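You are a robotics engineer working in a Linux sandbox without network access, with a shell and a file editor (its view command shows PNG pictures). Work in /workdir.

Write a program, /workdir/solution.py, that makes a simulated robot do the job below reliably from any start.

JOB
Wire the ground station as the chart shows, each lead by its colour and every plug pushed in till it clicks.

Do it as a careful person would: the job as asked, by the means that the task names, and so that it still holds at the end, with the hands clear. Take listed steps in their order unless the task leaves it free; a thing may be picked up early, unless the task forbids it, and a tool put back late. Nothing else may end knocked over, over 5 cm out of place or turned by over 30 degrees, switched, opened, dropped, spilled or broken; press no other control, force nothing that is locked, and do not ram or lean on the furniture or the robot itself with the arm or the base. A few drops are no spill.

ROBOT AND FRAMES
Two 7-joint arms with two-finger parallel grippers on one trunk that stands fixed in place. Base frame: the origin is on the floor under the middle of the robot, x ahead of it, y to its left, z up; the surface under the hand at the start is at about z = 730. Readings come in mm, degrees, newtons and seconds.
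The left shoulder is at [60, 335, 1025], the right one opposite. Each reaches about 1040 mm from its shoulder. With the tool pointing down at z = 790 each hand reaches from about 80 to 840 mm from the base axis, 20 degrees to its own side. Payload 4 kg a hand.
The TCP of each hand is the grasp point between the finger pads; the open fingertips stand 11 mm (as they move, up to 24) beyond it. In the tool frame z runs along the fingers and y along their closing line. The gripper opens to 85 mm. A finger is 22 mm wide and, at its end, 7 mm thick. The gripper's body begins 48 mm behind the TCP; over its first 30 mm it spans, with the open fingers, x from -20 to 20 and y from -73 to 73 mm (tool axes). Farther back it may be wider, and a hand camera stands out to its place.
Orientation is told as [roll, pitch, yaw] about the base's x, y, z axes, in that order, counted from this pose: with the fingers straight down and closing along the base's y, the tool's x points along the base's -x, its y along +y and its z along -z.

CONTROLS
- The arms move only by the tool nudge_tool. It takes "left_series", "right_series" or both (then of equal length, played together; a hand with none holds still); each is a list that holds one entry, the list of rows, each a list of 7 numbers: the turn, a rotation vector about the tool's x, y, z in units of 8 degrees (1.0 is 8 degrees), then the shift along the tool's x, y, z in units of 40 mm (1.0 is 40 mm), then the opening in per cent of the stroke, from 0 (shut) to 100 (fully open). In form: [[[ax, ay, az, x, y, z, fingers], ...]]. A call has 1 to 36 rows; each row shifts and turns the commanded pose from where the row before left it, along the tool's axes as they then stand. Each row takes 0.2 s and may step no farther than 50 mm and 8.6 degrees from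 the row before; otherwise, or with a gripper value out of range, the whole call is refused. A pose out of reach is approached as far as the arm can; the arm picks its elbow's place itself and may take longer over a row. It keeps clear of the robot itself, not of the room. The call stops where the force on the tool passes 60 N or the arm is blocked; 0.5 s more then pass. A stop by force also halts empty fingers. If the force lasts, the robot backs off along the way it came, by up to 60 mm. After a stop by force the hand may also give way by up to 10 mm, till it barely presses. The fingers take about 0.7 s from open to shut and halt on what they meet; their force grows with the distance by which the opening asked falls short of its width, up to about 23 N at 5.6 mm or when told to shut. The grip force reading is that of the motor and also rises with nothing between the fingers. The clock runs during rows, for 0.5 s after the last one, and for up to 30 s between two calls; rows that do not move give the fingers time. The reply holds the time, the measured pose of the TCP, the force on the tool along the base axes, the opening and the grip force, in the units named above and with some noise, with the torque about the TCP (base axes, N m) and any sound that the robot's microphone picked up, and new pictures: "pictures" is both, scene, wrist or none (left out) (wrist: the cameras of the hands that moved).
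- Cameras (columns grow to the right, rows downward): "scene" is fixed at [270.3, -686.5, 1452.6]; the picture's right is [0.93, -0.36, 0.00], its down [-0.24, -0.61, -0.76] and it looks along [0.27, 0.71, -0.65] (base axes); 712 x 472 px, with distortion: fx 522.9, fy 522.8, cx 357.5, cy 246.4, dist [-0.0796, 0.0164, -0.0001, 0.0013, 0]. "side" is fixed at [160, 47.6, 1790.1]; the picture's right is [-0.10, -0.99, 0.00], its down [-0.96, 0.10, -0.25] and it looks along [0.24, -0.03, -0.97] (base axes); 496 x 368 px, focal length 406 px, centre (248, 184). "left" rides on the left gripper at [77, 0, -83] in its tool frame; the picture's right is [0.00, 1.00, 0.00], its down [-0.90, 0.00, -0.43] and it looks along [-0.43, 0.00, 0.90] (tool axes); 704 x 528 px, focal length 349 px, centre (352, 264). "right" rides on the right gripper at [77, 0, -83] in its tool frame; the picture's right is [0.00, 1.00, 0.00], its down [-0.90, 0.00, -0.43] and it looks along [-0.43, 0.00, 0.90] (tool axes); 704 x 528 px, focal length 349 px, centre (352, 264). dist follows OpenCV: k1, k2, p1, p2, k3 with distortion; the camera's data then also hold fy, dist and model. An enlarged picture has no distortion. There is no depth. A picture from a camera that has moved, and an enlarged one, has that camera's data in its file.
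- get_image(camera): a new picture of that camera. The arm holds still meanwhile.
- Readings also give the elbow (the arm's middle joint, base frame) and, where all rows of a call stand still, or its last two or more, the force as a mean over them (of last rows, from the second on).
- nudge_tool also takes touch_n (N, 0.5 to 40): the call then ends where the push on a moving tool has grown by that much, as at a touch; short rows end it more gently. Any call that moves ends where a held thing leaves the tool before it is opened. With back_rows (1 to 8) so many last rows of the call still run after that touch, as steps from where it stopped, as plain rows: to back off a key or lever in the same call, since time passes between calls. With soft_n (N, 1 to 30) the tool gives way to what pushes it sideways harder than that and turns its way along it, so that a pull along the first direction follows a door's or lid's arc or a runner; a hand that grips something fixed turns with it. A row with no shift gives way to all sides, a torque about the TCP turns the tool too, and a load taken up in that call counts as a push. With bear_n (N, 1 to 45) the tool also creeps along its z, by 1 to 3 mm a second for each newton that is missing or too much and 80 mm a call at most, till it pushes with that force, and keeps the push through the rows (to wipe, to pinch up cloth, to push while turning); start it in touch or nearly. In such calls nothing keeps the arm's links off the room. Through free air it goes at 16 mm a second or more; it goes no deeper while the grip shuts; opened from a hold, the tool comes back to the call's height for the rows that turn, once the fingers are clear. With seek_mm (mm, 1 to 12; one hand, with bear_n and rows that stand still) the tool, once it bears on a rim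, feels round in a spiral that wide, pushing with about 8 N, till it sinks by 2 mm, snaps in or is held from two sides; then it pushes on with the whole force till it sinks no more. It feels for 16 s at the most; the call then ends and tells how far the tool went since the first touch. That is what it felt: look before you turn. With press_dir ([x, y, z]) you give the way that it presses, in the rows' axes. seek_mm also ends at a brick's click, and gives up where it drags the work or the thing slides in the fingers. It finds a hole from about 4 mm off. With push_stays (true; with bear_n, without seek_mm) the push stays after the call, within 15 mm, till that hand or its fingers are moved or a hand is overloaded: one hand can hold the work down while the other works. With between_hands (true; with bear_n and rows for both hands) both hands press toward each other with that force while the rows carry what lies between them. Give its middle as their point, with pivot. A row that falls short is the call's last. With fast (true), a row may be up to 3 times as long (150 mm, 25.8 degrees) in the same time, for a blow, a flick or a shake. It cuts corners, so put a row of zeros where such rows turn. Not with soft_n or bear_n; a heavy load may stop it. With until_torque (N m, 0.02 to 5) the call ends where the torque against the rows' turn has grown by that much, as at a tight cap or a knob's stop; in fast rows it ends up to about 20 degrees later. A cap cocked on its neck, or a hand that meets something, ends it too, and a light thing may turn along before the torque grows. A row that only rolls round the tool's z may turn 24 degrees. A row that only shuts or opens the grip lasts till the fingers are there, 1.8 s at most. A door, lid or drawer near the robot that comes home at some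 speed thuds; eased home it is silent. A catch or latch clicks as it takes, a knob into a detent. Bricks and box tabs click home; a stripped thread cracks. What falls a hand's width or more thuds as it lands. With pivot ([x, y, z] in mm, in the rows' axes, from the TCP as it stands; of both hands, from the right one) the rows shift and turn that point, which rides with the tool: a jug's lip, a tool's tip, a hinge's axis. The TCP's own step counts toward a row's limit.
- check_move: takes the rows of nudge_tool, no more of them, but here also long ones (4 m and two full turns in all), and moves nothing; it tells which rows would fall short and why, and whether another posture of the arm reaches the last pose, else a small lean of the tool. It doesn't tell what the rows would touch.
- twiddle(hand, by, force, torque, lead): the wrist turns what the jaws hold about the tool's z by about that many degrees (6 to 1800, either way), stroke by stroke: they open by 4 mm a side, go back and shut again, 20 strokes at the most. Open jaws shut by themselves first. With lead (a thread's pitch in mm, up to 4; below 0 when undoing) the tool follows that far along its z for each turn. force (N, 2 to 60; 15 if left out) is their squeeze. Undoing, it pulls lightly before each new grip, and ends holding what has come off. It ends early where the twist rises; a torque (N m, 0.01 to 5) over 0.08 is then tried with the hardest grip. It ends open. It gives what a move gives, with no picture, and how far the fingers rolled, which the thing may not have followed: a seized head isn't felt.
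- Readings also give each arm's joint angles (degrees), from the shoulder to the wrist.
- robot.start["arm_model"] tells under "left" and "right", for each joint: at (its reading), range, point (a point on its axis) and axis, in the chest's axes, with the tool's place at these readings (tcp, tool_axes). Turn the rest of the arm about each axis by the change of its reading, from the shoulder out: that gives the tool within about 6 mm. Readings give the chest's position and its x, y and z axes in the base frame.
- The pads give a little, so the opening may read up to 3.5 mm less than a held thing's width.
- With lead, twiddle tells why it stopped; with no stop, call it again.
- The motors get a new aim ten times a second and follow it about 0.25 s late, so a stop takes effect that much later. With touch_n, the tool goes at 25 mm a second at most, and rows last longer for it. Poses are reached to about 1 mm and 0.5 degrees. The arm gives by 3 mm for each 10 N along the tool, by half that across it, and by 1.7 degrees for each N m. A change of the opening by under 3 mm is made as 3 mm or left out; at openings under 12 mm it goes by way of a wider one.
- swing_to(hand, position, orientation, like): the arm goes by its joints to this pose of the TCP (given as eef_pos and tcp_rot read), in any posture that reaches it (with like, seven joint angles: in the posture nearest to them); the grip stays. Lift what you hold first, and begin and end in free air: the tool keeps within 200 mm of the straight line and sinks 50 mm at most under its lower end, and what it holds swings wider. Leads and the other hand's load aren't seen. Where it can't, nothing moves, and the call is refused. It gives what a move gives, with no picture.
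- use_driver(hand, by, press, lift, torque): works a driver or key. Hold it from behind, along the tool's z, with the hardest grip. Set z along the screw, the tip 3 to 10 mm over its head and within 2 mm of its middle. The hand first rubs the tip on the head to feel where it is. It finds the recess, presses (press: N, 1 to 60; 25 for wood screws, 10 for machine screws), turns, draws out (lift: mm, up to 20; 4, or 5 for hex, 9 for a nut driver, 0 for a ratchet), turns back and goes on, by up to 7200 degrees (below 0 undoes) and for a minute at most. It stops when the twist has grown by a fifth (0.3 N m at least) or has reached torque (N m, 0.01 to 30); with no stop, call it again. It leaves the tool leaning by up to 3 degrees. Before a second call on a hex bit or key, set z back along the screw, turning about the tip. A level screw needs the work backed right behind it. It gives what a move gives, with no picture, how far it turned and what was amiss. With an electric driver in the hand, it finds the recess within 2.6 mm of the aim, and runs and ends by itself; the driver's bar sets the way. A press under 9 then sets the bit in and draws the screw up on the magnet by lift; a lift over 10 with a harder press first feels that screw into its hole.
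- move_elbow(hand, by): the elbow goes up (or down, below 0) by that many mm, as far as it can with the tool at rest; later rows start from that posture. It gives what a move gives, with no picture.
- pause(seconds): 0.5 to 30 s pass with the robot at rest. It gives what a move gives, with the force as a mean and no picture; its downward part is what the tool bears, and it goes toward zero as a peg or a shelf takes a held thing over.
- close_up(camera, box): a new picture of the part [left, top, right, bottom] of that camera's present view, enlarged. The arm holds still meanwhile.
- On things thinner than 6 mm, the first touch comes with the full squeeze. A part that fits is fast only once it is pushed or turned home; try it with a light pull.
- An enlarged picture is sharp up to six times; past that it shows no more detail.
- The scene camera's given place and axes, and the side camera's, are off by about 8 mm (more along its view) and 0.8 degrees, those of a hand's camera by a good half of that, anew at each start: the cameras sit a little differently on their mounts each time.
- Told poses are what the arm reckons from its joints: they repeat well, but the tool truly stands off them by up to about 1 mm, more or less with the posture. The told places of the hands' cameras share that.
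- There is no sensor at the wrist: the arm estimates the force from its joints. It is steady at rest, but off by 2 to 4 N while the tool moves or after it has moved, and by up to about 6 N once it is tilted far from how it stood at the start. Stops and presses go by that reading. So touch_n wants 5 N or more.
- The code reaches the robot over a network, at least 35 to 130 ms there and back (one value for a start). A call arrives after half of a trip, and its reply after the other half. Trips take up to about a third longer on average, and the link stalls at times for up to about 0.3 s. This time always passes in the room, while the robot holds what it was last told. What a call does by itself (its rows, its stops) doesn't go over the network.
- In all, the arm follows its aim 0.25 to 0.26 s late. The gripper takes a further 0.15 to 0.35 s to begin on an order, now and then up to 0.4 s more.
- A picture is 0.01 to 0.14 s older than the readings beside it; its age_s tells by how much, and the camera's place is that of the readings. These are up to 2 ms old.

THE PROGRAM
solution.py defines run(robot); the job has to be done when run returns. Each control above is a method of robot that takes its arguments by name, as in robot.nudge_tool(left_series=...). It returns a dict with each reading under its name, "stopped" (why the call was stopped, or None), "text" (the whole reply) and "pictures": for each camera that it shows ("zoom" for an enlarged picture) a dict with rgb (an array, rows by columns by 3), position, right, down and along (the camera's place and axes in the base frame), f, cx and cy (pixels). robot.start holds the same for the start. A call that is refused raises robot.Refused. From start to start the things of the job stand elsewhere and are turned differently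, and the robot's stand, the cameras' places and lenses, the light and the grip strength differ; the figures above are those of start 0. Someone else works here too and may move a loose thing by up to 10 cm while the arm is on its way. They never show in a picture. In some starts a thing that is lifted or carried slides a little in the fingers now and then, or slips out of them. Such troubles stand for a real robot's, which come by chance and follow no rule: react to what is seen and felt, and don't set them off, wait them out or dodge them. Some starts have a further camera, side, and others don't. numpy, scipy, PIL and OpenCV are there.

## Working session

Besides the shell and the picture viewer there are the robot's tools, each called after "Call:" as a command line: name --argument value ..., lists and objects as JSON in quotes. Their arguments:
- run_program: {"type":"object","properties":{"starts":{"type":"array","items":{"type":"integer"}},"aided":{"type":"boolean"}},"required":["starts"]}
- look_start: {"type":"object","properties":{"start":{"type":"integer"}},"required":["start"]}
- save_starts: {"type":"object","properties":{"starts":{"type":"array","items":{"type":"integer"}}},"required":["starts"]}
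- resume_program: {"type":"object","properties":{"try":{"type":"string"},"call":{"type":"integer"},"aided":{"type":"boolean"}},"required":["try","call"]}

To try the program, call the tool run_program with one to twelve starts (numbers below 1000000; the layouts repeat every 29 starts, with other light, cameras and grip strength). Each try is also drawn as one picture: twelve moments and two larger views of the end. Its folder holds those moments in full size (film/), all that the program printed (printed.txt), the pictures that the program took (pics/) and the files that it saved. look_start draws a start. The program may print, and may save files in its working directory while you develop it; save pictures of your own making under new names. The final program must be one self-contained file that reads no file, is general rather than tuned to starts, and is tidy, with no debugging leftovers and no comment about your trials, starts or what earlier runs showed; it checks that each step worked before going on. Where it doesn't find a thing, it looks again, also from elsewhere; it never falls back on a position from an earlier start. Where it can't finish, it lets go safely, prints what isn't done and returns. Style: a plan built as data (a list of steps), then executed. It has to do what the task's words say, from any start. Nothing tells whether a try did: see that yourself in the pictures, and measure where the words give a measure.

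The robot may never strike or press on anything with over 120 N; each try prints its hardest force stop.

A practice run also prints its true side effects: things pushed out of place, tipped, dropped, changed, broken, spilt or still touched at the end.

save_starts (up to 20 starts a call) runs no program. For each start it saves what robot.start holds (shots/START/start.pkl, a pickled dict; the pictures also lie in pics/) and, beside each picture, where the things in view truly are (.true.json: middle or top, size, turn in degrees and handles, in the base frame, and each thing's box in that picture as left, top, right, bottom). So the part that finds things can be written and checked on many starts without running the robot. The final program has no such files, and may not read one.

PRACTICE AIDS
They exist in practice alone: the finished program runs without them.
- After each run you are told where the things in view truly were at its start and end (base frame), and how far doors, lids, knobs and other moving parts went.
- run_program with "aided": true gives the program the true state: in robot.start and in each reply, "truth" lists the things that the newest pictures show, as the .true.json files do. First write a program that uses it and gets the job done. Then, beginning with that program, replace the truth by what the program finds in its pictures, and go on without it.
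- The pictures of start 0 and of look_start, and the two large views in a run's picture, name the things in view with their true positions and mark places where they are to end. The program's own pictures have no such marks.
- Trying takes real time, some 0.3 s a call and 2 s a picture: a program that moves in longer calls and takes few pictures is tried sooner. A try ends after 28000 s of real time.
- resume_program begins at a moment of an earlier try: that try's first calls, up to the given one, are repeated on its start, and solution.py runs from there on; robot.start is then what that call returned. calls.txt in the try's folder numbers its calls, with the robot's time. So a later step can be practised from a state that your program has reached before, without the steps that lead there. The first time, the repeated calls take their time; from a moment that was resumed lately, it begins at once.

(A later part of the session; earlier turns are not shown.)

```bash
cd /workdir && cat src/c_robot.py && cat src/d_plan.py
```

```text
# ---------------------------------------------------------------- the robot

STROKE = 85.0
FINGER = 24.0            # how far the nearly shut fingertips stand beyond the TCP
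FINGER_HALF = 11.0
WRIST = 310.0            # from the TCP back to the wrist's middle
WRIST_REACH = (244.0, 727.0)
POSTURE = [-15, 28, -60, 70, 25, 95, 143]        # joint angles with the elbow up and outward; both arms mirror them
CAMERA = (77.0, 0.0, -83.0)
TRAVEL_Z = 225.0         # a TCP at this height is above everything on the table's near half
DOWN = np.diag([-1.0, 1.0, -1.0, 1.0])
PUSH = np.array([0.99, 0.0, 0.14])       # into the units' fronts, a little upward as the arm sags under a push


def hand_pose(position, yaw=0.0, lean=0.0):
    """The tool pointing down, its fingers swung forward by the lean."""
    return pose(position, pitch=-lean, yaw=yaw) @ DOWN


def backed(tool, distance):
    return tool @ pose((0, 0, -distance))


def raised(tool, level):
    return shifted(tool, (0, 0, max(level - tool[2, 3], 0)))


@lru_cache
def gripper_points(opening):
    """Points on the gripper's skin, in the tool frame."""
    half = opening / 2
    boxes = [((-11, 0, -15), (11, half + 7, FINGER)), ((-11, 0, -18), (11, half + 14, 15)),
             ((-15, 0, -35), (15, half + 34, -20)), ((-19, 0, -55), (19, max(half + 44, 58), -35)),
             ((-20, 0, -85), (20, max(half + 53, 64), -55)), ((-38, 0, -230), (38, 38, -105)),
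             ((-54, 0, -124), (-30, 20, -88)), ((64, 0, -118), (99, 20, -87)), ((38, 0, -175), (82, 45, -138))]
    points = []
    for low, high in boxes:
        grid = lattice(*[np.linspace(a, b, int(np.ceil((b - a) / 13)) + 1) for a, b in zip(low, high)]).reshape(-1, 3)
        points.append(grid[((grid == high) | (grid == low) & [True, False, True]).any(1)])
    points = np.concatenate(points)
    return np.concatenate([points, points * [1, -1, 1]])


def clearance(way, opening, boxes):
    """The least distance between the gripper and any of the boxes along a way."""
    skin = gripper_points(opening)
    points = np.concatenate([apply(tool, skin) for tool in way[:1] + sampled(way, 8, 6)])
    least = 30.0
    for low, high in boxes:
        near = np.all((points > np.subtract(low, 30)) & (points < np.add(high, 30)), axis=1)
        least = box_distance(points[near], low, high).min(initial=least)
    return float(least)


class Arm:
    """One arm with its gripper and camera; poses are in the station frame."""

    def __init__(self, cell, side):
        self.cell, self.side = cell, side
        self.sign = 1.0 if side == "left" else -1.0
        start = cell.robot.start
        self.opening = min(start[side + "_gripper_width"], STROKE)
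        self.unwound = False         # whether the arm has been brought into its best posture since the last survey
        self.squint = 0.0            # how far aside from the fingers' middle the camera sees what they hold
        self.shoulder = np.add(start["chest position"], (60.0, 333.0 * self.sign, 0.0))

    def read(self, name):
        return self.cell.reading[f"{self.side}_{name}"]

    @property
    def pose(self):
        return inv(self.cell.frame) @ pose(self.read("eef_pos"), *self.read("tcp_rot")) @ DOWN

    @property
    def force(self):
        return np.array(self.read("contact_force")) @ self.cell.frame[:3, :3]

    @property
    def parking(self):
        return inv(self.cell.frame) @ hand_pose((400, 580 * self.sign, 1060))

    def is_at(self, tool, distance=5.0, angle=3.0):
        return norm(self.pose[:3, 3] - tool[:3, 3]) < distance and norm(turn_between(self.pose, tool)) < angle

    def reach_margin(self, way):
        """How far the wrist stays within the range of distances that the elbow allows."""
        wrists = [(self.cell.frame @ backed(tool, WRIST))[:3, 3] for tool in way[:1] + sampled(way, 15, 6)]
        distances = norm(np.array(wrists) - self.shoulder, axis=1)
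        return float(min(distances.min() - WRIST_REACH[0], WRIST_REACH[1] - distances.max()))

    def rows(self, way, step=45.0, turn=8.0):
        poses = [self.pose] + sampled([self.pose] + list(way), step, turn)
        return [[*(turn_between(first, second) / 8).tolist(), *((inv(first) @ second)[:3, 3] / 40).tolist(),
                 100 * self.opening / STROKE] for first, second in zip(poses, poses[1:])]

    def still(self, count):
        return [[0.0] * 6 + [100 * self.opening / STROKE]] * count

    def route(self, tool):
        """The way to a pose at the travel height. A long one leads round the front, to keep the elbow off the trunk."""
        front = inv(self.cell.frame) @ hand_pose((490, 100 * self.sign, 1040))
        crosses = self.sign * self.pose[1, 3] - 150 > self.sign * front[1, 3] > self.sign * tool[1, 3]
        return [front, tool] if crosses else [tool]

    def can_follow(self, way):
        rows = self.rows(self.route(way[0]) + way[1:], 400, 90)
        try:
            reply = self.cell.robot.check_move(**{self.side + "_series": [rows]})
        except self.cell.robot.Refused:
            return False
        note("check", self.side, reply["text"][:200])
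        return "every row is in reach" in reply["text"]

    def first_within_reach(self, moves):
        """The first of the moves that the robot's own check lets through, if need be from the arm's best posture."""
        if self.unwound or not self.is_wound():
            move = next((move for move in moves if self.can_follow(move.way)), None)
            if move is not None or self.unwound:
                return move
        self.unwind()
        return self.first_within_reach(moves)

    def move(self, way, step=45.0, rest=0, **options):
        """Follow a way; tells whether the arm got through without being stopped."""
        return self.cell.play({self: self.rows(way, step) + self.still(rest)}, **options)

    def travel(self, way, step=45.0, rest=0):
        if not self.move(way, step, rest):
            raise Trouble(f"the {self.side} hand was stopped on its way")
        self.arrive(way[-1], step)

    def arrive(self, tool, step, **options):
        """See that a move has ended at its pose, and finish it if it fell a little short."""
        if not self.is_at(tool) and self.is_at(tool, 40, 15):
            self.move([tool], step, 2, **options)
        if not self.is_at(tool):
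            raise Trouble(f"the {self.side} hand did not get where it was sent")

    def settle(self, tool):
        """Take out what a longer move leaves of error."""
        for _ in range(2):
            if not self.is_at(tool, 0.35, 0.4):
                self.move([tool], rest=1)

    def set_fingers(self, opening):
        self.opening = min(opening, STROKE)
        self.cell.play({self: self.still(3)})

    def pinch(self):
        """Shut the fingers; tells whether something is between them."""
        self.set_fingers(0)
        return self.read("gripper_width") > 1

    def let_go(self):
        if self.opening == 0:
            self.set_fingers(max(self.read("gripper_width"), 10) + 9)

    def press(self, force, rows=5):
        self.cell.play({self: self.still(rows)}, bear_n=force, press_dir=(PUSH @ self.pose[:3, :3]).tolist())

    def ease(self, idle):
        """Take the push off, so that the hand stands still when it lets go."""
        for _ in range(4):
            push = (idle - self.force)[0]
            if push < 4:
                return
            self.move([shifted(self.pose, (-push / 1.8, 0, 0))], step=4, rest=2)

    def swing(self, tool):
        """Go by the joints to a pose in free air, in a posture like the arm's best one."""
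        target = self.cell.frame @ tool @ DOWN
        angles = Rotation.from_matrix(target[:3, :3]).as_euler("xyz", degrees=True)
        try:
            self.cell.take(self.cell.robot.swing_to(hand=self.side, position=target[:3, 3].tolist(),
                                                    orientation=angles.tolist(), like=POSTURE))
        except self.cell.robot.Refused as refusal:
            print(f"the {self.side} arm could not swing: {refusal}")

    def is_wound(self):
        """Whether the shoulder, the wrist or the hand has gone over to its other side, which cuts the arm's reach."""
        angles = self.read("joint angles")
        note("  joints", self.side, angles)
        return min(angles[1], angles[5], angles[6]) < 0

    def unwind(self):
        """Bring the arm into its best posture, high above the table. A wrist changes sides where it is straight."""
        self.cell.make_room(self)
        rest = inv(self.cell.frame) @ hand_pose((480, 200 * self.sign, 1130))
        straight = inv(self.cell.frame) @ hand_pose((530, 300 * self.sign, 1160), lean=60)
        self.move([raised(self.pose, rest[2, 3] - 100), rest], rest=1)
        note("unwind", self.side, self.read("joint angles"))
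        if self.pose[2, 3] > rest[2, 3] - 110:
            if self.read("joint angles")[5] < 0:
                self.swing(straight)
                note("straight", self.side, self.read("joint angles"))
            self.swing(rest)
            note("swung", self.side, self.read("joint angles"), self.pose[:3, 3] - rest[:3, 3])
        self.unwound = True

    def look(self, point=None, span=None):
        """A picture, or an enlarged one that is so many mm wide round a point."""
        robot = self.cell.robot
        if point is None:
            return self.cell.view(self.side, robot.get_image(camera=self.side)["pictures"][self.side])
        lens = self.cell.lenses[self.side]
        lens.pose = self.pose @ self.cell.seats[self.side] @ self.cell.mounts[self.side]
        lens.eye = lens.pose[:3, 3]
        size = np.array(lens.rgb.shape[1::-1])
        box = size * np.clip(span * lens.scale(point) / size[0], 1 / 6, 1)
        corner = np.clip(lens.project(point) - box / 2, 0, size - box)
        reply = robot.close_up(camera=self.side, box=[int(round(v)) for v in (*corner, *(corner + box))])
        return self.cell.view(self.side, reply["pictures"]["zoom"])


class Cell:
    """The robot, with what has been learnt of its cameras and of the station's place."""

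    def __init__(self, robot):
        self.robot, self.reading = robot, robot.start
        self.frame = pose((0, 0, TABLE_Z))
        self.clicks = 0
        self.arms = [Arm(self, "left"), Arm(self, "right")]
        self.mounts = {arm.side: np.eye(4) for arm in self.arms}
        self.lenses = {arm.side: self.view(arm.side, robot.start["pictures"][arm.side]) for arm in self.arms}
        self.seats = {arm.side: inv(arm.pose) @ self.lenses[arm.side].pose for arm in self.arms}
        self.tables = {side: np.array([150.0, 135.0, 110.0]) for side in self.mounts}

    def view(self, side, picture):
        return View(picture, side, self.frame, self.mounts[side])

    def colours(self, view, usable, learn):
        """A view's colour maps. The table's hue is learnt from wide views, its brightness from each."""
        seen = table_colour(view, usable) if learn else None
        if seen is not None:
            self.tables[view.side] = seen
        return colour_maps(view, self.tables[view.side] * exposure(view, self.tables[view.side]))

    def take(self, reply):
        self.reading = reply
        heard = str(reply.get("heard", ""))
        self.clicks += "snap" in heard or "click" in heard
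        note_reply(self, reply)

    def play(self, series, **options):
        """Play each arm's rows together; tells whether they ran to their end."""
        length = max(map(len, series.values()))
        series = {arm: rows + arm.still(length - len(rows)) for arm, rows in series.items()}
        for first in range(0, length, 36):
            try:
                self.take(self.robot.nudge_tool(
                    **{arm.side + "_series": [rows[first:first + 36]] for arm, rows in series.items()}, **options))
            except self.robot.Refused as refusal:
                raise Trouble(f"a move was refused: {refusal}") from refusal
            if self.reading["stopped"]:
                return False
        return True

    def fly(self, targets, strict=True):
        """Bring empty hands to poses above the travel height, together."""
        targets = {arm: tool for arm, tool in targets.items() if not arm.is_at(tool, 3, 1)}
        if targets:
            self.play({arm: arm.rows([raised(arm.pose, TRAVEL_Z), tool]) + arm.still(1)
                       for arm, tool in targets.items()})
        for arm, tool in targets.items():
            if strict and not arm.is_at(tool, 15, 5):
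                arm.move([tool], rest=1)
                if not arm.is_at(tool, 15, 5):
                    arm.swing(tool)

    def other(self, arm):
        return self.arms[arm is self.arms[0]]

    def make_room(self, arm):
        self.fly({self.other(arm): self.other(arm).parking})


# ---------------------------------------------------------------- what lies on the table

# A loose end of a lead: its cord is traced on the table, as a camera at the eye sees it there.
End = namedtuple("End", "colour socket plug cord covers eye")

# A place for the fingers: so far behind the front of a plug's body, aside from its middle and lifted over
# cords that lie beside it. The retreat is how far the plug must be drawn back from under a cord at its front.
Place = namedtuple("Place", "penalty back aside opening lift retreat", defaults=(0.0, 0.0))

CROWDED = 45.0           # a place for the fingers with this penalty has something in their way
BARRED = 1000.0          # one with this penalty would catch a cord that hangs in the air
CORD = 4.0               # a cord's thickness


def is_long(colour):
    """Whether a lead has so much slack that it hardly binds the others."""
    return LEADS[colour].cord > 500


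def flat(plug, level=0.0):
    return pose((*plug[:2, 3], level), yaw=heading(plug))


def finger_prints(plug, width, back, aside, opening, thickness):
    """The points of the table that the fingers come down on and sweep while they shut."""
    xs = BODY - back + np.arange(-13, 12.1, 1.5)
    points = [lattice(xs, side * np.arange(width / 2 + 3, opening / 2 + side * aside + thickness, 1.0), [0])
              for side in (1, -1)]
    return apply(flat(plug), np.concatenate([part.reshape(-1, 3) for part in points]))


def finger_places(plug, lead, sight, wired):
    """Ways to set the fingers down round a plug, the clearest first."""
    ground = Ground([sight], plug[:2, 3] - 50, np.minimum(plug[:2, 3] + 50, (-1, np.inf)), 0.7)
    local = apply(inv(flat(plug, 6)), ground.points)
    x, y = local[..., 0], abs(local[..., 1])
    own = box_distance(local, (-TAIL - 8, -2.5, -9), (BODY + lead.pin, 2.5, 9)) < 2.5
    own |= box_distance(local, (-BODY, -lead.width / 2, -9), (BODY, lead.width / 2, 9)) < 2.5
    own = ndimage.binary_dilation(own, iterations=3) & (ground.maps[lead.colour] > 0.2) | own
    taken = ndimage.binary_opening((np.max([ground.maps[colour] for colour in LEADS], 0) > 0.5) & ~own, iterations=2)
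    bodies = ground.distance_from(ground.distance_from(~taken) > 4) < 4.5
< truncated lines 318-393 >
..."
        return any(end.covers[other] < 45 or not self.is_loose(other) for other in self.pinned_by(end))

    def awkwardness(self, end):
        """What speaks against wiring this end next."""
        if end.plug is None:
            return 250.0
        place = finger_places(end.plug, LEADS[end.colour], self.sight_of(end.plug), self.wired)[0]
        left, right = (SOCKETS[socket].y for socket in CHART[end.colour])
        zones = [(left, left), (right, right)] if is_long(end.colour) else [(right, left)]
        shaded = sum(low - 25 < other.cord[3, 1] < high + 25 and other.cord[3, 0] > -150
                     for other in self.ends if other.colour != end.colour for low, high in zones)
        outward = (SOCKETS[end.socket].y - end.plug[1, 3]) * (1 if end.socket == CHART[end.colour][0] else -1)
        return (sum(200 - 0.1 * end.covers[other] if self.is_loose(other) else 100 for other in self.pinned_by(end))
                + 20 * sum(map(self.is_loose, end.covers))
                + (60 if place.penalty > CROWDED else 25 if place.lift else 0)
                + 9 * shaded + 5 * is_long(end.colour)
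                + (-8 if self.is_half_wired(end.colour) else -np.tanh(outward / 50)))

    def resting_places(self, end, plug, uses):
        """Free places of the table where a plug would lie handy for its socket, as (cost, pose), the best first.

        The uses count how often each place has been tried. A stiff cord turns a plug that is let go, so it is
        best laid in line with the cord that trails behind it.
        """
        room = np.minimum(self.room(end.colour), self.inland)
        outline = lattice(np.arange(-30, 25, 4), np.arange(-24, 25, 4), [0]).reshape(-1, 3)
        spans = [[SOCKETS[socket].y for socket in CHART[other]] for other in CHART
                 if other != end.colour and not is_long(other)]
        spots = []
        outward = 30 if end.socket == CHART[end.colour][0] else -30
        for x, aside in itertools.product((-36, -48, -62, -80, -105), range(-120, 121, 15)):
            y = SOCKETS[end.socket].y + aside
            moved = norm((x, y) - plug[:2, 3])
            shaded = any(right - 25 < y < left + 25 for left, right in spans)
            trailing = np.clip(heading(plug) + 0.3 * (y - plug[1, 3]), -35, 35)
            for yaw in [trailing] + [yaw for yaw in (0, outward) if abs(yaw - trailing) > 15]:
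                spot = pose((x, y, LEADS[end.colour].height / 2), yaw=yaw)
                gaps = self.ground.read(room, apply(spot, outline))
                if (moved > 10 or abs(wrapped(heading(plug) - yaw)) > 25) and not self.is_taut(end, TAIL, spot[:3, 3]):
                    spots.append((0.05 * (moved + abs(aside) + abs(x + 70)) + 0.2 * abs(yaw - trailing) + 8 * shaded
                                  + max(8 - gaps.min(), 0) + 0.5 * (gaps < 1).sum() + 4 * uses[x, y], spot))
        return sorted(spots, key=lambda item: item[0])

    def is_taut(self, end, distance, points):
        """Whether the point so far along a lead would pull at its wired other end if brought to these places."""
        tails = [socket_point(socket) - (BODY + TAIL, 0, 0) for socket in CHART[end.colour] if socket in self.wired]
        free = 0.92 * (LEADS[end.colour].cord + BODY + TAIL - distance) - 18
        return np.any([norm(points - tail, axis=-1) > free for tail in tails], 0)

    def pulls(self, end, level):
        """Ways to draw a plug into the open by its cord, as (cost, place to pinch, shift), the best first.

        The cord is taken to run at this level above the table. It is neither limp nor rigid, so a pull is judged
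        by what it would do to both kinds.
        """
        cord = end.cord + (end.eye - end.cord) * level / end.eye[2]
        read, chain = self.ground.read, cord[:85:4] * (1, 1, 0)
        room, from_short = self.room(end.colour), self.room(end.colour, long_too=False)
        whole = not is_long(end.colour) and not self.is_half_wired(end.colour)
        other_socket = next(socket for socket in CHART[end.colour] if socket != end.socket)
        shifts = np.array([apply(pose(yaw=yaw), (length, 0, 0))
                           for yaw in range(0, 360, 20) for length in (45, 75, 110, 150)])
        margins = np.minimum(read(self.inland, chain) - 3, 25)

        def plug_cost(middle, front, socket):
            yaw = abs(np.degrees(np.arctan2((front - middle)[:, 1], (front - middle)[:, 0])))
            return (1.5 * np.maximum(32 - read(room, middle), 0) + 2 * np.maximum(35 - read(self.inland, middle), 0)
                    + np.maximum(front[:, 0] + 45, 0) + 0.15 * np.maximum(yaw - 45, 0)
                    + 0.06 * norm(middle[:, :2] - (-85, SOCKETS[socket].y), axis=1))

        def outcome_cost(chains, index):
            moving = chains if whole else chains[:, :index + 3]
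            points = np.concatenate([moving[:, 1:] * part + moving[:, :-1] * (1 - part) for part in (0, 0.33, 0.67)], 1)
            return (plug_cost(chains[:, 1], chains[:, 0], end.socket)
                    + (0.6 * plug_cost(chains[:, -2], chains[:, -1], other_socket) if whole else 0)
                    + 4 * np.maximum(16 - read(from_short, points).min(1), 0)
                    + 4 * np.maximum(margins[:moving.shape[1]] - read(self.inland, moving), 0).max(1))

        options = []
        for index in range(3, min(len(chain) - (3 if whole else 5 if level else 6), 14)):
            along = chain[index - 1] - chain[index + 1]
            site = pose(chain[index], yaw=np.degrees(np.arctan2(along[1], along[0])))
            gaps = read(np.minimum(room, self.inland), finger_prints(site, CORD, BODY, 0, 22, 9))
            limp, rigid = dragged(chain, index, shifts), chain + shifts[:, None]
            swept = chain[index] + shifts[:, None] * np.linspace(0.2, 1, 14)[:, None]
            costs = (3 * max(5 - gaps.min(), 0) + 2 * (gaps < 0.5).sum() + 1.5 * index + 0.03 * norm(shifts, axis=1)
                     + (outcome_cost(limp, index) + outcome_cost(rigid, index)) / 2
                     + 2 * np.maximum(20 - read(from_short, swept).min(1), 0)
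                     + 0.4 * np.maximum(15 - read(room, swept).min(1), 0))
            usable = ((norm(limp[:, 1] - chain[1], axis=1) > 25)
                      & (read(self.inland, swept).min(1) > margins[index] - 5)
                      & ~self.is_taut(end, 4 * LINK * index, swept[:, -1]))
            options += [(costs[k], site, shifts[k]) for k in np.argsort(costs + 1e4 * ~usable)[:4] if usable[k]]
        return sorted(options, key=lambda option: option[0])


# ---------------------------------------------------------------- planning a move

HOVER = 45.0             # how far above its hold the hand takes its last look at a plug
CARRY_Z = 62.0           # a plug at this height passes over those that are plugged in
STAND_OFF = 14.0         # from the pin's tip to the unit while the plug is measured in the fingers
WIRING_LEANS = (25, 16, 30, 35, 28, 6, 40)       # the fingers' lean on a plug that is pushed in, the handiest first

Hold = namedtuple("Hold", "tool opening penalty retreat")
Move = namedtuple("Move", "arm hold way target cost")


def hold_pose(plug, place, lean, flipped):
    """The tool pose whose fingertips just clear the table and straddle a plug at a place."""
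    angle = np.radians(lean)
    height = 1.0 + place.lift + FINGER * np.cos(angle) + FINGER_HALF * abs(np.sin(angle))
    return (flat(plug) @ pose((BODY - place.back, place.aside, 0), yaw=180 * flipped)
            @ hand_pose((-(height - 6.5) * np.tan(angle), 0, height), lean=lean))


def approaches(tool):
    """Ways from the travel height down to a low pose: upright, or along the fingers."""
    hover = backed(tool, HOVER)
    far = backed(tool, (TRAVEL_Z - tool[2, 3]) / -tool[2, 2])
    return [[raised(hover, TRAVEL_Z), hover, tool], [far, hover, tool]]


def carry_way(tool, grip, retreat, target):
    """The way of a tool that draws its plug back, lifts it, carries it over and lowers it to a pose."""
    start = tool @ grip @ pose((-retreat, 0, 1))
    return [part @ inv(grip) for part in (start, raised(start, CARRY_Z), raised(target, CARRY_Z), target)]


def stand_off(socket, lead, grip):
    """Where a held plug is measured: before its socket, and so low that the camera sees the two apart."""
    ray = np.array([BODY, 0, lead.height / 2]) - apply(inv(grip), CAMERA)
    drop = 16 + lead.height / 2 + (lead.pin + STAND_OFF) * ray[2] / ray[0]
    return shifted(plug_before(socket_point(socket), lead.pin + STAND_OFF), (0, 0, -np.clip(drop, 4, 19)))


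def upright(grip):
    """The turn of a plug between flat fingers: only its pitch about their closing line is free."""
    axis = grip[:3, 0] * (1, 0, 1) / np.hypot(grip[0, 0], grip[2, 0])
    across = np.array([0.0, np.sign(grip[1, 1]), 0.0])
    turn = np.eye(4)
    turn[:3, :3] = np.stack([axis, across, np.cross(axis, across)], 1)
    return turn


class Planner:
    """Finds moves that the arms can reach and at which the grippers clear the units and the wired plugs."""

    def __init__(self, cell, wired):
        self.cell, self.wired = cell, wired

    def wired_boxes(self, but=None):
        return [(socket_point(name) - (BODY + TAIL + 10, LEADS[colour].width / 2, 12),
                 socket_point(name) + (0, LEADS[colour].width / 2, 7))
                for name, colour in self.wired.items() if name != but]

    def is_clear(self, way, opening, but=None):
        return clearance(way, opening, UNITS + self.wired_boxes(but)) > 3

    def holds(self, plug, places, leans, flips):
        """The holds on a plug at which the gripper touches nothing else, with the ways down to them."""
        for place, lean, flipped in itertools.product(places, leans, flips):
            tool = hold_pose(plug, place, lean, flipped)
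            ways = [way for way in approaches(tool) if self.is_clear(way, place.opening)]
            if ways:
                turned = max(abs(heading(tool @ DOWN)) - 60, 0)
                penalty = place.penalty + 2 * leans.index(lean) + turned / 15
                yield Hold(tool, place.opening, penalty, place.retreat), ways

    def moves(self, hold, ways, onward, target=None, cost=0.0):
        """The arms that can take a hold and then follow a way, the cost growing as their reach gets tight."""
        for arm, way in itertools.product(self.cell.arms, ways):
            margin = arm.reach_margin(way + onward)
            if margin > 0:
                across = -arm.sign * np.mean([apply(self.cell.frame, tool[:3, 3])[1] for tool in (way[-1], onward[-1])])
                strain = max(28 - margin, 0) / 5 + max(5 - margin, 0)
                yield Move(arm, hold, way + onward, target, cost + hold.penalty + strain + max(across, -50) / 40)

    def wiring_moves(self, plug, lead, socket, places):
        """Moves that take a plug from where it lies into its socket."""
        home = plug_before(socket_point(socket), 0)
        for hold, ways in self.holds(plug, [place for place in places if not place.lift][:8], WIRING_LEANS, [False]):
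            grip = inv(hold.tool) @ flat(plug, lead.height / 2)
            grip[1, 3] = 0
            onward = carry_way(hold.tool, grip, hold.retreat, stand_off(socket, lead, grip))
            onward += [part @ inv(grip) for part in (shifted(home, (-lead.pin - 3, 0, 0)), home)]
            if self.is_clear(onward, lead.width + 4):
                tightness = 2 * max(7 - clearance(onward[-1:], lead.width, UNITS), 0)
                yield from self.moves(hold, ways, onward + [backed(onward[-1], HOVER)], cost=tightness)

    def laying_moves(self, holds, plug, lead, spot, cost):
        """Moves that take a plug by one of the holds and lay it down at a spot."""
        for hold, ways in holds:
            onward = carry_way(hold.tool, inv(hold.tool) @ flat(plug, lead.height / 2), hold.retreat, spot)
            onward.append(backed(onward[-1], HOVER))
            if self.is_clear(onward, hold.opening):
                yield from self.moves(hold, ways, onward, spot, cost)

    def shifting_moves(self, plug, lead, socket, places, spots):
        """Moves that only bring a plug to a spot from which it can go straight into its socket."""
        holds = list(self.holds(plug, places, (0, 10, -10, 22, -22), [False, True]))
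        free = [Place(0, 18, 0, lead.width + 13)]

        def candidates():
            for cost, spot in spots if holds else ():
                wiring = list(self.wiring_moves(shifted(spot, (-8, 0, 0)), lead, socket, free))
                laying = wiring and list(self.laying_moves(holds, plug, lead, spot, cost))
                if laying:
                    yield wiring, laying

        handy = (laying for wiring, laying in itertools.islice(candidates(), 36) if self.first_feasible(wiring, 2))
        return sum(itertools.islice(handy, 3), [])

    def pulling_moves(self, pulls, place):
        """Moves that pinch a cord and draw it along."""
        for cost, site, shift in pulls:
            for hold, ways in self.holds(site, [place], [0, 8, -8], [False, True]):
                onward = [hold.tool, shifted(hold.tool, shift), backed(shifted(hold.tool, shift), HOVER)]
                if self.is_clear(onward, hold.opening):
                    yield from self.moves(hold, ways, onward, shift, cost)

    def pushing_moves(self, socket, gap):
        """Moves that take hold of a plug which stands so far out of its socket."""
        opening, plug = LEADS[self.wired[socket]].width + 13, plug_before(socket_point(socket), gap)
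        for rank, lean in enumerate(WIRING_LEANS):
            tool = shifted(hold_pose(plug, Place(0, 23, 0, opening), lean, False), (0, 0, SOCKET_Z - 10))
            onward = [shifted(tool, (gap + 3, 0, 0))]
            ways = [way for way in approaches(tool) if self.is_clear(way + onward, opening, but=socket)]
            yield from self.moves(Hold(tool, opening, 2 * rank, 0), ways, onward)

    def first_feasible(self, moves, checks=6):
        """The cheapest of the moves that the robot's own check lets through; so many kinds are checked for an arm."""
        moves = sorted(moves, key=lambda move: move.cost)
        for arm in dict.fromkeys(move.arm for move in moves):
            self.cell.make_room(arm)
            kinds = {}
            for move in moves:
                if move.arm is arm:
                    kind = (*np.round(move.hold.tool[:3, :3].ravel(), 1), round(move.way[0][0, 3] / 30))
                    kinds.setdefault(kind, move)
            move = arm.first_within_reach(list(kinds.values())[:checks])
            if move is not None:
                note("move", arm.side, "lean", np.degrees(np.arcsin(move.hold.tool[2, 0])), "yaw", heading(move.hold.tool @ DOWN),
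                     "cost", move.cost, "open", move.hold.opening, move.target if np.ndim(move.target) < 2 else (move.target[:3, 3], heading(move.target)))
                return move
        return None
```

```bash
cd /workdir && cat src/e_job.py && cat src/z_debug.py
```

```text
# ---------------------------------------------------------------- the job

HOME = 3.0               # a plug whose body stands no farther off its unit is home
MOST_EFFORTS = 14        # after so many tries a socket is given up


class Job:
    def __init__(self, robot):
        self.cell = Cell(robot)
        self.wired = {}                  # socket -> colour of the plug that is in it
        self.home = {}                   # socket whose plug has clicked -> the gap that was seen just after
        self.checked = set()             # sockets that were found in order since a lead was last touched
        self.planner = Planner(self.cell, self.wired)
        self.efforts = Counter()         # per socket, the tries at wiring it so far
        self.pulls = Counter()           # per lead, how often it was drawn by its cord
        self.spots = Counter()           # per place of the table, how often a plug was laid down there
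        self.snagged = set()             # leads that held the hand back when their plug was carried
        self.phantoms = []               # places where a survey showed a plug, but a closer look did not
        self.prepared = None             # the socket for which a plug has just been laid ready

    # ------------------------------------------------------------ finding the station

    def find_station(self):
        cell, candidates = self.cell, []
        for arm in cell.arms:
            arm.opening = STROKE
        for x, y, yaw, lean in ((420, 170, 0, 30), (420, 300, -10, 25), (380, 150, 0, 15), (480, 170, 0, 38)):
            cell.fly({arm: hand_pose((x, y * arm.sign, 235), yaw * arm.sign, lean) for arm in cell.arms}, strict=False)
            for arm in cell.arms:
                candidates += socket_candidates(arm.look())
            row, count = match_row(candidates)
            if count >= 6:
                cell.frame = cell.frame @ row
                return
        raise Trouble("the row of sockets was not found")

    def calibrate_cameras(self):
        cell, views = self.cell, []
        stations = ((-90, 160, 0, 30), (-70, 320, -28, 22), (-110, 170, 0, 0), (-70, 150, 30, 22), (-120, 230, 0, 15))
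        for x, y, yaw, lean in stations:
            cell.fly({arm: hand_pose((x, ROW_MIDDLE + y * arm.sign, TRAVEL_Z), yaw * arm.sign, lean)
                      for arm in cell.arms}, strict=False)
            views += [arm.look() for arm in cell.arms]
        for reach in (18, 3):
            cell.frame, cell.mounts, counts = calibrate(views, cell.frame, cell.mounts, reach)
        note("frame", cell.frame[:3, 3], heading(cell.frame))
        if min(counts.values()) < 8:
            raise Trouble("the cameras saw too few sockets to be calibrated")

    # ------------------------------------------------------------ looking at the leads

    def sight(self, arm, point=None, span=None):
        """A view with its colour maps and the pixels that neither fingers nor wired plugs cover."""
        view = arm.look(point, span)
        usable = np.zeros(view.rgb.shape[:2], np.float32)
        usable[:max(int(view.project(apply(arm.pose, (FINGER_HALF, 0, 12)))[1]) - 4, 0)] = 1
        return Sight(view, self.cell.colours(view, usable, learn=point is None), usable)

    def survey(self):
        """Look over the table; from further places too while a plug is missing."""
        cell, sights = self.cell, []
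        for arm in cell.arms:
            arm.opening, arm.unwound = STROKE, False
            if arm.is_wound():
                arm.unwind()
        for stations in (((-85, 115), (-85, -115)), ((-170, 0), (-120, 260), (-120, -260))):
            for x, y in stations:
                cell.fly({arm: hand_pose((x, ROW_MIDDLE + y + 230 * arm.sign, 260), lean=-10) for arm in cell.arms},
                         strict=False)
                sights += [self.sight(arm) for arm in cell.arms]
            for view, _, usable in sights:
                for low, high in self.planner.wired_boxes():
                    corners = lattice(*zip(np.add(low, (8, -2, 3)), np.add(high, (0, 2, 2)))).reshape(-1, 3)
                    cv2.fillConvexPoly(usable, hull_of(view.project(corners)).astype(np.int32), 0.0)
            survey = Survey(sights, self.wired, self.phantoms)
            note_survey(survey)
            if sum(end.plug is not None for end in survey.ends) + len(self.wired) == len(SOCKETS):
                break
        return survey

    def look_down(self, point, eye, lean, span):
        """An enlarged sight of a point from the nearer hand, its camera above the given place."""
        cell = self.cell
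        arm = max(cell.arms, key=lambda arm: arm.sign * apply(cell.frame, point)[1])
        tool = hand_pose((0, 0, TRAVEL_Z + 10), lean=lean)
        arm.opening = STROKE
        cell.fly({arm: shifted(tool, np.append(eye - apply(tool, CAMERA)[:2], 0)),
                  cell.other(arm): cell.other(arm).parking})
        return self.sight(arm, point, span)

    def inspect(self, colour, guess):
        """Look straight down on a loose plug. Returns its pose and the sight of it."""
        point = guess[:3, 3]
        sight = self.look_down(point, (min(point[0], -40), point[1]), -10, 170)
        score, plug = Ground([sight], point[:2] - 45, np.minimum(point[:2] + 45, (-1, np.inf)), 0.5).plugs(colour, 1)[0]
        plug, share = fit_plug([sight], LEADS[colour], plug, np.array([5, 5, 1, 2, 2, 10.0]), (3, 1.5, 1))
        note_plug("inspect", self, colour, plug, score, share)
        if score < 0.65 or share < 0.4:
            self.phantoms.append(point)
            raise Trouble(f"the {colour} plug is not where it was seen")
        return plug, sight

    def gap_at(self, socket):
        """How far the plug in a socket stands out, or None if none is seen there from two places."""
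        point = socket_point(socket) - (2 * BODY, 0, 0)
        for x, y in ((-150, 0), (-190, 25)):
            gap = seat_gap(self.look_down(point, (x, point[1] + y), 0, 110), self.wired[socket], socket)
            note_seat(self, socket, gap)
            if gap is not None:
                return gap
        return None

    # ------------------------------------------------------------ handling a lead

    @contextmanager
    def handling(self, move):
        """Bring the hand over its hold; whatever then happens, it ends empty at the travel height."""
        arm = move.arm
        self.checked.clear()
        self.phantoms.clear()
        try:
            arm.opening = move.hold.opening
            arm.travel(arm.route(move.way[0]))
            arm.travel(move.way[1:2], step=30, rest=1)
            yield arm
        except Exception:
            self.lay_down(arm)
            raise
        finally:
            self.withdraw(arm)

    def withdraw(self, arm):
        """Let go and rise to the travel height, yielding to a cord that clings to a finger till it drops off."""
        arm.let_go()
        for force in (8, 8, 8, 8, 10, 10, 12, 16, 22, 30):
            if arm.pose[2, 3] > TRAVEL_Z - 5:
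                return
            ways = [way[::-1] for way in approaches(arm.pose)]
            way = max(ways, key=lambda way: min(clearance(way[1:], arm.opening, UNITS), arm.reach_margin(way) + 5, 8))
            if arm.move(way[1:], step=25, touch_n=force):
                return
            note("clinging", arm.pose[:3, 3], arm.force)

    def lay_down(self, arm):
        """Lower what is still in the fingers to the table, well clear of the units."""
        width = arm.read("gripper_width")
        if arm.opening == 0 and width > 2:
            skin = apply(arm.pose, gripper_points(width))
            tips = apply(arm.pose, (0, 0, FINGER))
            clear = shifted(arm.pose, (min(-65 - tips[0], 0), 0, 0))
            way = [clear, shifted(clear, (0, 0, min(CORD + 1.5 - skin[:, 2].min(), 0)))]
            arm.move(way if arm.reach_margin(way) > 0 else [shifted(way[1], (-clear[0, 3] + arm.pose[0, 3], 0, 0))],
                     step=8, touch_n=7)

    @staticmethod
    def holds(arm, colour):
        """Whether the fingers stand as far apart as a plug is thick; a flat one may be held across its corners."""
        return LEADS[colour].height - 2 < arm.read("gripper_width") < 1.16 * LEADS[colour].width

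    def check_hold(self, arm, colour):
        if not self.holds(arm, colour):
            raise Trouble(f"the fingers do not hold the {colour} plug")

    def pick(self, move, colour, plug, sight):
        """Take a plug after a second look from close by. Returns its pose in the tool frame."""
        arm, lead = move.arm, LEADS[colour]
        close = self.sight(arm, plug[:3, 3], 90)
        seen, _ = fit_plug([sight, close], lead, plug, np.array([4, 4, 3, 6, 6, 4.0]), (4, 2, 1.2))
        seen, share = fit_plug([close], lead, seen, np.array([2, 2, 0.5, 2, 1, 1.5]), (2, 1))
        note_plug("hover", self, colour, seen, 0, share)
        if share < 0.35:
            raise Trouble(f"the {colour} plug is not where it was seen")
        tool = flat(seen) @ inv(flat(plug)) @ move.hold.tool @ pose((0, -arm.squint, 0))
        if not arm.move([backed(tool, 16), tool], step=8, touch_n=7):
            if apply(arm.pose, gripper_points(0))[:, 2].min() > CORD + 2:
                raise Trouble(f"the fingers met something above the {colour} plug")
            arm.move([shifted(arm.pose, (0, 0, 0.8))])
        arm.set_fingers(0)
        note("down", arm.pose[:3, 3] - tool[:3, 3], arm.read("gripper_width"), arm.read("grasp_force"))
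        self.check_hold(arm, colour)
        grip = inv(arm.pose) @ seen
        return pose((grip[0, 3], arm.squint, grip[2, 3])) @ upright(grip)

    def carry(self, move, colour, grip, target):
        arm = move.arm
        way = carry_way(arm.pose, grip, move.hold.retreat, target)
        through = arm.move(way, step=20, rest=1, touch_n=12)
        self.check_hold(arm, colour)
        if not through:
            self.snagged.add(colour)
            raise Trouble(f"the {colour} lead has snagged")
        arm.arrive(way[-1], step=20, touch_n=12)

    def measure(self, arm, colour, socket, grip):
        """The plug's pose in the tool frame and its socket's place, both from one picture."""
        lead = LEADS[colour]
        sight = self.sight(arm, apply(arm.pose @ grip, (BODY, 0, 6)), 80)
        plug, share = fit_plug([sight], lead, arm.pose @ grip, np.array([2.5, 2, 1.5, 1.5, 4, 0.7]), (4, 2, 1, 0.6))
        point = trace_rim(sight.view, SOCKETS[socket].shape, socket_point(socket), 3.0)
        note_plug("held", self, colour, plug, 0, share)
        note("  grip change", (inv(grip) @ inv(arm.pose) @ plug)[:3, 3], turn_between(arm.pose @ grip, plug),
             "socket", None if point is None else point - socket_point(socket))
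        if share < 0.35:
            raise Trouble(f"the {colour} plug has slipped in the fingers")
        grip = inv(arm.pose) @ plug
        arm.squint = float(np.clip(grip[1, 3], -3, 3))
        grip = pose(apply(grip, (BODY + lead.pin, 0, 0))) @ upright(grip) @ pose((-BODY - lead.pin, 0, 0))
        return grip, socket_point(socket) if point is None else point

    def insert(self, arm, colour, socket, grip):
        """Bring the held plug's pin into the socket and push; tells whether it clicked."""
        cell, lead = self.cell, LEADS[colour]
        if abs(arm.read("gripper_width") - lead.width) > 0.8:
            raise Trouble(f"the {colour} plug is rolled in the fingers")
        for y, z in ((0, 0), (0, 1.4), (0, -1.4), (1.4, 0), (-1.4, 0)):
            grip, point = self.measure(arm, colour, socket, grip)
            ready, home = (plug_before(point + (0, y, z), gap) @ inv(grip) for gap in (lead.pin + 4, -1))
            if clearance([home], lead.width, UNITS) < 0:
                raise Trouble(f"the {colour} plug sits badly in the fingers")
            arm.travel([ready], step=8, rest=1)
            arm.settle(ready)
            self.check_hold(arm, colour)
            idle, clicks = arm.force, cell.clicks
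            arm.move([home], step=2, touch_n=7)
            note("touch", -(arm.pose - home)[:3, 3] - (1, 0, 0), arm.force - idle)
            touched, entered = arm.pose[0, 3], False
            for force in (20, 24, 28):
                if cell.clicks == clicks:
                    arm.press(force)
                    gap = point[0] - apply(arm.pose @ grip, (BODY, 0, 0))[0]
                    note("press", force, -(arm.pose - home)[:3, 3] - (1, 0, 0), arm.force - idle)
                    entered = entered or gap < lead.pin - 2.5
                    sliding = arm.pose[0, 3] > touched + 2.5
                    if not (entered or sliding) or gap < 1:
                        break
            arm.ease(idle)
            if entered or cell.clicks > clicks:
                self.check_hold(arm, colour)
                return cell.clicks > clicks
            arm.travel([ready, stand_off(socket, lead, grip) @ inv(grip)], step=5, rest=1)
            self.check_hold(arm, colour)
        raise Trouble(f"the {colour} plug did not enter {socket}")

    def pull_clear(self, survey, end):
        """Draw a plug into the open by its cord, which lies on the table or else hangs over a wired lead."""
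        self.pulls[end.colour] += 1
        self.snagged.discard(end.colour)
        may_hang = self.wired and not end.covers
        if not (self.pull_lying(survey, end) or may_hang and self.pull_hanging(survey, end)):
            raise Trouble(f"the {end.colour} cord could not be pinched")

    def plan_pull(self, survey, end, level, place):
        planner, pulls = self.planner, survey.pulls(end, level)
        return (planner.first_feasible(planner.pulling_moves(pulls[:8], place))
                or planner.first_feasible(planner.pulling_moves(pulls[8:], place)))

    def pull_lying(self, survey, end):
        """Feel for the table, pinch a cord there and draw it along; tells whether the fingers got it."""
        move = self.plan_pull(survey, end, 0.0, Place(0, BODY, 0, 22))
        if move is None:
            return False
        note_pull(survey, end, move)
        with self.handling(move) as arm:
            tool = move.hold.tool
            arm.move([backed(tool, 10)], step=10, touch_n=7)
            arm.move([shifted(tool, (0, 0, -4))], step=2.5, touch_n=6)
            note("pinch at", arm.pose[:3, 3] - tool[:3, 3])
            if arm.pose[2, 3] > tool[2, 3] + 4:
                return False
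            arm.move([shifted(arm.pose, (0, 0, 1))])
            if not arm.pinch():
                return False
            start = shifted(arm.pose, (0, 0, 4))
            arm.move([start])
            note("pinched", arm.read("gripper_width"))
            arm.move([shifted(start, move.target)], step=8, touch_n=10)
            note("pulled", arm.read("gripper_width"), arm.pose[:3, 3] - start[:3, 3])
        return True

    def pull_hanging(self, survey, end):
        """Pinch a cord in the air, lift it off what it hangs on and lay it down; tells whether the fingers got it."""
        move = self.plan_pull(survey, end, SOCKET_Z, Place(0, BODY, 0, 32, lift=SOCKET_Z - 15))
        if move is None:
            return False
        note_pull(survey, end, move)
        with self.handling(move) as arm:
            if not (arm.move([move.hold.tool], step=8, touch_n=7) and arm.pinch()):
                return False
            above = shifted(arm.pose, (0, 0, 35))
            way = [above, shifted(above, move.target), shifted(arm.pose, move.target - (0, 0, 15))]
            arm.move(way, step=8, touch_n=8)
            note("lifted off", arm.read("gripper_width"), arm.pose[:3, 3] - way[-1][:3, 3])
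        return True

    def push_home(self, socket, gap):
        """Take hold of a plug that stands in its socket and push it in; tells whether it clicked."""
        move = self.planner.first_feasible(self.planner.pushing_moves(socket, gap))
        clicks = self.cell.clicks
        if move is not None:
            with self.handling(move) as arm:
                if arm.move([move.hold.tool], step=8, rest=1, touch_n=7):
                    arm.settle(move.hold.tool)
                    arm.set_fingers(0)
                    idle = arm.force
                    note("regrip", arm.read("gripper_width"))
                    if self.holds(arm, self.wired[socket]):
                        arm.move([shifted(arm.pose, PUSH * (gap + 16))], step=2.5, rest=2, touch_n=32)
                        note("push", arm.pose[:3, 3] - move.hold.tool[:3, 3], arm.force - idle, arm.read("gripper_width"))
                        arm.ease(idle)
        return self.cell.clicks > clicks

    # ------------------------------------------------------------ steps

    def open_sockets(self):
        """The sockets that have no plug yet and are not given up."""
        return [socket for socket in SOCKETS if socket not in self.wired and self.efforts[socket] < MOST_EFFORTS]

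    def wire_next_plug(self):
        """Wire the end that is handiest now. One that cannot be taken as it lies is first laid better."""
        while self.open_sockets():
            survey = self.survey()
            ends = [end for end in survey.ends if end.socket in self.open_sockets()]
            if not ends:
                self.efforts.update(2 * self.open_sockets())
                self.phantoms.clear()
                raise Trouble("no loose plug was found")
            end = min(ends, key=lambda end: survey.awkwardness(end) + 12 * self.efforts[end.socket]
                      - 50 * (end.socket == self.prepared))
            self.prepared = None
            note("ends", [(e.colour[0], e.socket[-6:], round(survey.awkwardness(e)), {k[0]: round(v) for k, v in e.covers.items()}) for e in ends], "->", end.socket)
            self.efforts[end.socket] += 1
            if self.try_end(survey, end):
                self.confirm_plug(end.socket)
                return

    def try_end(self, survey, end):
        """One move toward wiring an end; tells whether its plug is now in the socket."""
        planner, colour, socket, lead = self.planner, end.colour, end.socket, LEADS[end.colour]
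        may_pull = self.pulls[colour] < 3 or self.efforts[socket] % 3 == 0
        move = None
        if end.plug is not None and not (may_pull and (survey.is_trapped(end) or colour in self.snagged)):
            plug, sight = self.inspect(colour, end.plug)
            places = finger_places(plug, lead, sight, self.wired)
            note("places", [tuple(np.round(place, 1).tolist()) for place in places[:2]])
            limit = CROWDED if may_pull else min(places[0].penalty + 30, BARRED)
            places = [place for place in places if place.penalty < limit]
            move = planner.first_feasible(planner.wiring_moves(plug, lead, socket, places))
            if move is None and places:
                spots = survey.resting_places(end, plug, self.spots)
                move = planner.first_feasible(planner.shifting_moves(plug, lead, socket, places[:3], spots))
        if move is None:
            self.pull_clear(survey, end)
            return False
        with self.handling(move) as arm:
            grip = self.pick(move, colour, plug, sight)
            if move.target is not None:
                self.carry(move, colour, grip, shifted(move.target, (0, 0, 2)))
                self.spots[tuple(move.target[:2, 3])] += 1
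                self.prepared = socket
                return False
            self.carry(move, colour, grip, stand_off(socket, lead, grip))
            if self.insert(arm, colour, socket, grip):
                self.home[socket] = None
            self.wired[socket] = colour
            note("WIRED", socket, socket in self.home)
        return True

    def confirm_plug(self, socket):
        """See that a plug stands where it stood when it had clicked, and push it home if it does not."""
        for pushes in range(4):
            gap = self.gap_at(socket)
            clicked, seated = socket in self.home, self.home.pop(socket, None)
            if gap is None:
                raise Trouble(f"the {self.wired.pop(socket)} plug is not in {socket}")
            if clicked and gap < HOME and (seated is None or abs(gap - seated) < 0.7):
                self.home[socket] = gap if seated is None else seated
                self.checked.add(socket)
                return
            if pushes < 3 and (self.push_home(socket, gap) or gap < HOME):
                self.home[socket] = None
        raise Trouble(f"the plug at {socket} did not click")

    def check_socket(self, socket):
        """The last check of a socket; a plug that has come out, or never got in, is wired now."""
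        while socket in self.open_sockets():
            self.wire_next_plug()
        if socket in self.wired and socket not in self.checked:
            self.confirm_plug(socket)

    def park(self):
        self.cell.fly({arm: arm.parking for arm in self.cell.arms})


Step = namedtuple("Step", "action arguments tries vital")


def build_plan():
    plan = [Step(Job.find_station, (), 2, True), Step(Job.calibrate_cameras, (), 2, True)]
    plan += [Step(Job.wire_next_plug, (), 6, False) for _ in SOCKETS]
    plan += [Step(Job.check_socket, (socket,), 4, False) for socket in 2 * list(SOCKETS)]
    return plan


def execute(job, step):
    """Try a step till it works; tells whether it did."""
    for _ in range(step.tries):
        try:
            note("STEP", step.action.__name__, *step.arguments)
            step.action(job, *step.arguments)
            return True
        except Exception as trouble:
            note_exception(trouble)
            print(f"{step.action.__name__}: {trouble}")
    return False


def run(robot):
    job = Job(robot)
    for step in build_plan():
        if not execute(job, step) and step.vital:
            break
    execute(job, Step(Job.park, (), 2, False))
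    missing = [socket for socket in SOCKETS if socket not in job.home]
    print("Not done, no plug is home at: " + ", ".join(missing) if missing else "All leads are wired.")


# ================= development only =================
import pickle, time, traceback
np.set_printoptions(precision=1, suppress=True, linewidth=200)
DBG = dict(surveys=[], log=[], calls=0, pics=0, n=0, truth={}, fits=[], clock=0.0)
def _fmt(v):
    if isinstance(v, (float, np.floating)): return f"{v:.2f}"
    if isinstance(v, tuple): return "(" + " ".join(_fmt(x) for x in v) + ")"
    return str(v)
def note(*a):
    DBG['log'].append(f"[{DBG['calls']:3d} {DBG['clock']:5.0f}] " + " ".join(_fmt(v) for v in a))
def note_reply(cell, r):
    DBG['clock'] = r['clock']
    if r['stopped'] or r.get('heard'): note("  reply", (r['stopped'] or '')[:110], r.get('heard', ''))
    extra = [l for l in r['text'].split('\n') if not l.startswith(('left_','right_','chest','clock','left j','right j','stopped','heard'))]
    if extra: note("  text", str(extra)[:240])
def _save(tag, im):
    DBG['n'] += 1
    cv2.imwrite(f"d{DBG['n']:03d}_{DBG['calls']:03d}_{tag}.jpg", im[..., ::-1], [1, 88])
def note_fit(sights, lead, guess, plug, edges, shares):
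    view = sights[-1].view; _, scale, points, normals, found, good = edges[-1]
    im = np.ascontiguousarray(view.rgb.copy())
    for u in view.project(apply(plug, points)): cv2.circle(im, tuple(np.round(u).astype(int).tolist()), 1, (0, 255, 255), -1)
    for u, g in zip(found, good):
        if g: cv2.circle(im, tuple(np.round(u).astype(int).tolist()), 1, (255, 0, 255), -1)
    DBG['fit_im'] = im[::-1, ::-1]
    DBG['fits'].append(dict(calls=DBG['calls'], lead=tuple(lead), guess=guess, plug=plug, shares=shares,
        views=[dict(pose=v.pose, focal=v.focal, centre=v.centre, side=v.side, rgb=cv2.imencode('.jpg', v.rgb, [1, 96])[1]) for v, _, _ in sights]))
def note_plug(tag, job, colour, plug, score, share):
    w = job.cell.frame @ plug @ pose(((LEADS[colour].pin - 10) / 2, 0, 0))
    T = [t for t in DBG['truth'].get('things', []) if t['name'] == colour + ' plug']
    err = ''
    if T:
        t = min(T, key=lambda t: norm(np.array(t['centre']) - w[:3, 3]))
        err = f"err {w[:3,3]-t['centre']} {wrapped(heading(w)-t['yaw']-90):.0f} tilt {t.get('tilt')}"
    note(tag, colour, plug[:3, 3], Rotation.from_matrix(plug[:3, :3]).as_euler('xyz', degrees=True), "score", float(score), "share", float(share), err)
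    if 'fit_im' in DBG: _save(tag + '_' + colour, DBG['fit_im'])
def _ground_im(g):
    m = g.maps
    im = m['table'][..., None] * np.array([70, 60, 40]) + m['yellow'][..., None] * np.array([255, 255, 0]) + m['red'][..., None] * np.array([255, 0, 0]) + m['blue'][..., None] * np.array([0, 90, 255]) + m['white'][..., None] * 255
    return np.ascontiguousarray(im.clip(0, 255).astype(np.uint8))
def _px(g, p): return tuple(np.round((np.asarray(p)[:2] - g.low) / g.pitch).astype(int).tolist()[::-1])
def _crop(im): return im[::-1, ::-1][:250, 70:930]
def note_survey(s):
    g = s.ground; im = _ground_im(g)
    for e in s.ends:
        for p in e.cord[::3]: cv2.circle(im, _px(g, p), 0, (0, 160, 0), -1)
        cv2.circle(im, _px(g, e.cord[0]), 3, (0, 255, 0) if e.plug is not None else (255, 0, 255), -1)
    _save('ground', _crop(im))
    DBG['surveys'].append(dict(calls=DBG['calls'], wired=dict(s.wired), views=[dict(pose=v.pose, focal=v.focal, centre=v.centre, side=v.side, rgb=cv2.imencode('.jpg', v.rgb, [1, 96])[1], usable=cv2.imencode('.png', u.astype(np.uint8))[1]) for v, _, u in s.sights]))
def note_pull(s, end, move):
    g = s.ground; im = _ground_im(g); p = apply(move.hold.tool, (0, 0, FINGER))
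    cv2.arrowedLine(im, _px(g, p), _px(g, p + move.target), (0, 255, 255), 2)
    _save('ground_pull', _crop(im))
def note_seat(job, socket, gap):
    w = apply(job.cell.frame, socket_point(socket))
    T = [t for t in DBG['truth'].get('things', []) if t['name'].endswith(' plug')]
    note("gap", socket, gap, min(T, key=lambda t: norm(np.array(t['centre']) - w))['centre'] if T else '')
def note_exception(e):
    if not isinstance(e, Trouble): note(traceback.format_exc())
class _Spy:
    def __init__(s, robot): s._r = robot; s.start = robot.start; s.Refused = robot.Refused
    def __getattr__(s, name):
        f = getattr(s._r, name)
        def call(**kw):
            DBG['calls'] += 1
            if DBG['calls'] > 1200: raise SystemExit('too many calls')
            r = f(**kw)
            if 'truth' in r and r.get('pictures'):
                t = r['truth']; DBG['truth'] = t if isinstance(t, dict) else {'things': t}
            return r
        return call
_run = run
def run(robot):
    t = time.process_time()
    try:
        _run(_Spy(robot))
    except SystemExit:
        print('DEV LIMIT')
    except Exception:
        note(traceback.format_exc()); raise
    finally:
        note("cpu", time.process_time() - t)
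        open('log.txt', 'w').write("\n".join(DBG['log']) + "\n")
        pickle.dump(DBG['fits'], open('fits.pkl', 'wb')); pickle.dump(DBG['surveys'], open('surveys.pkl', 'wb'))
_print = print
def print(*a):
    note("PRINT", *a); _print(*a)
```

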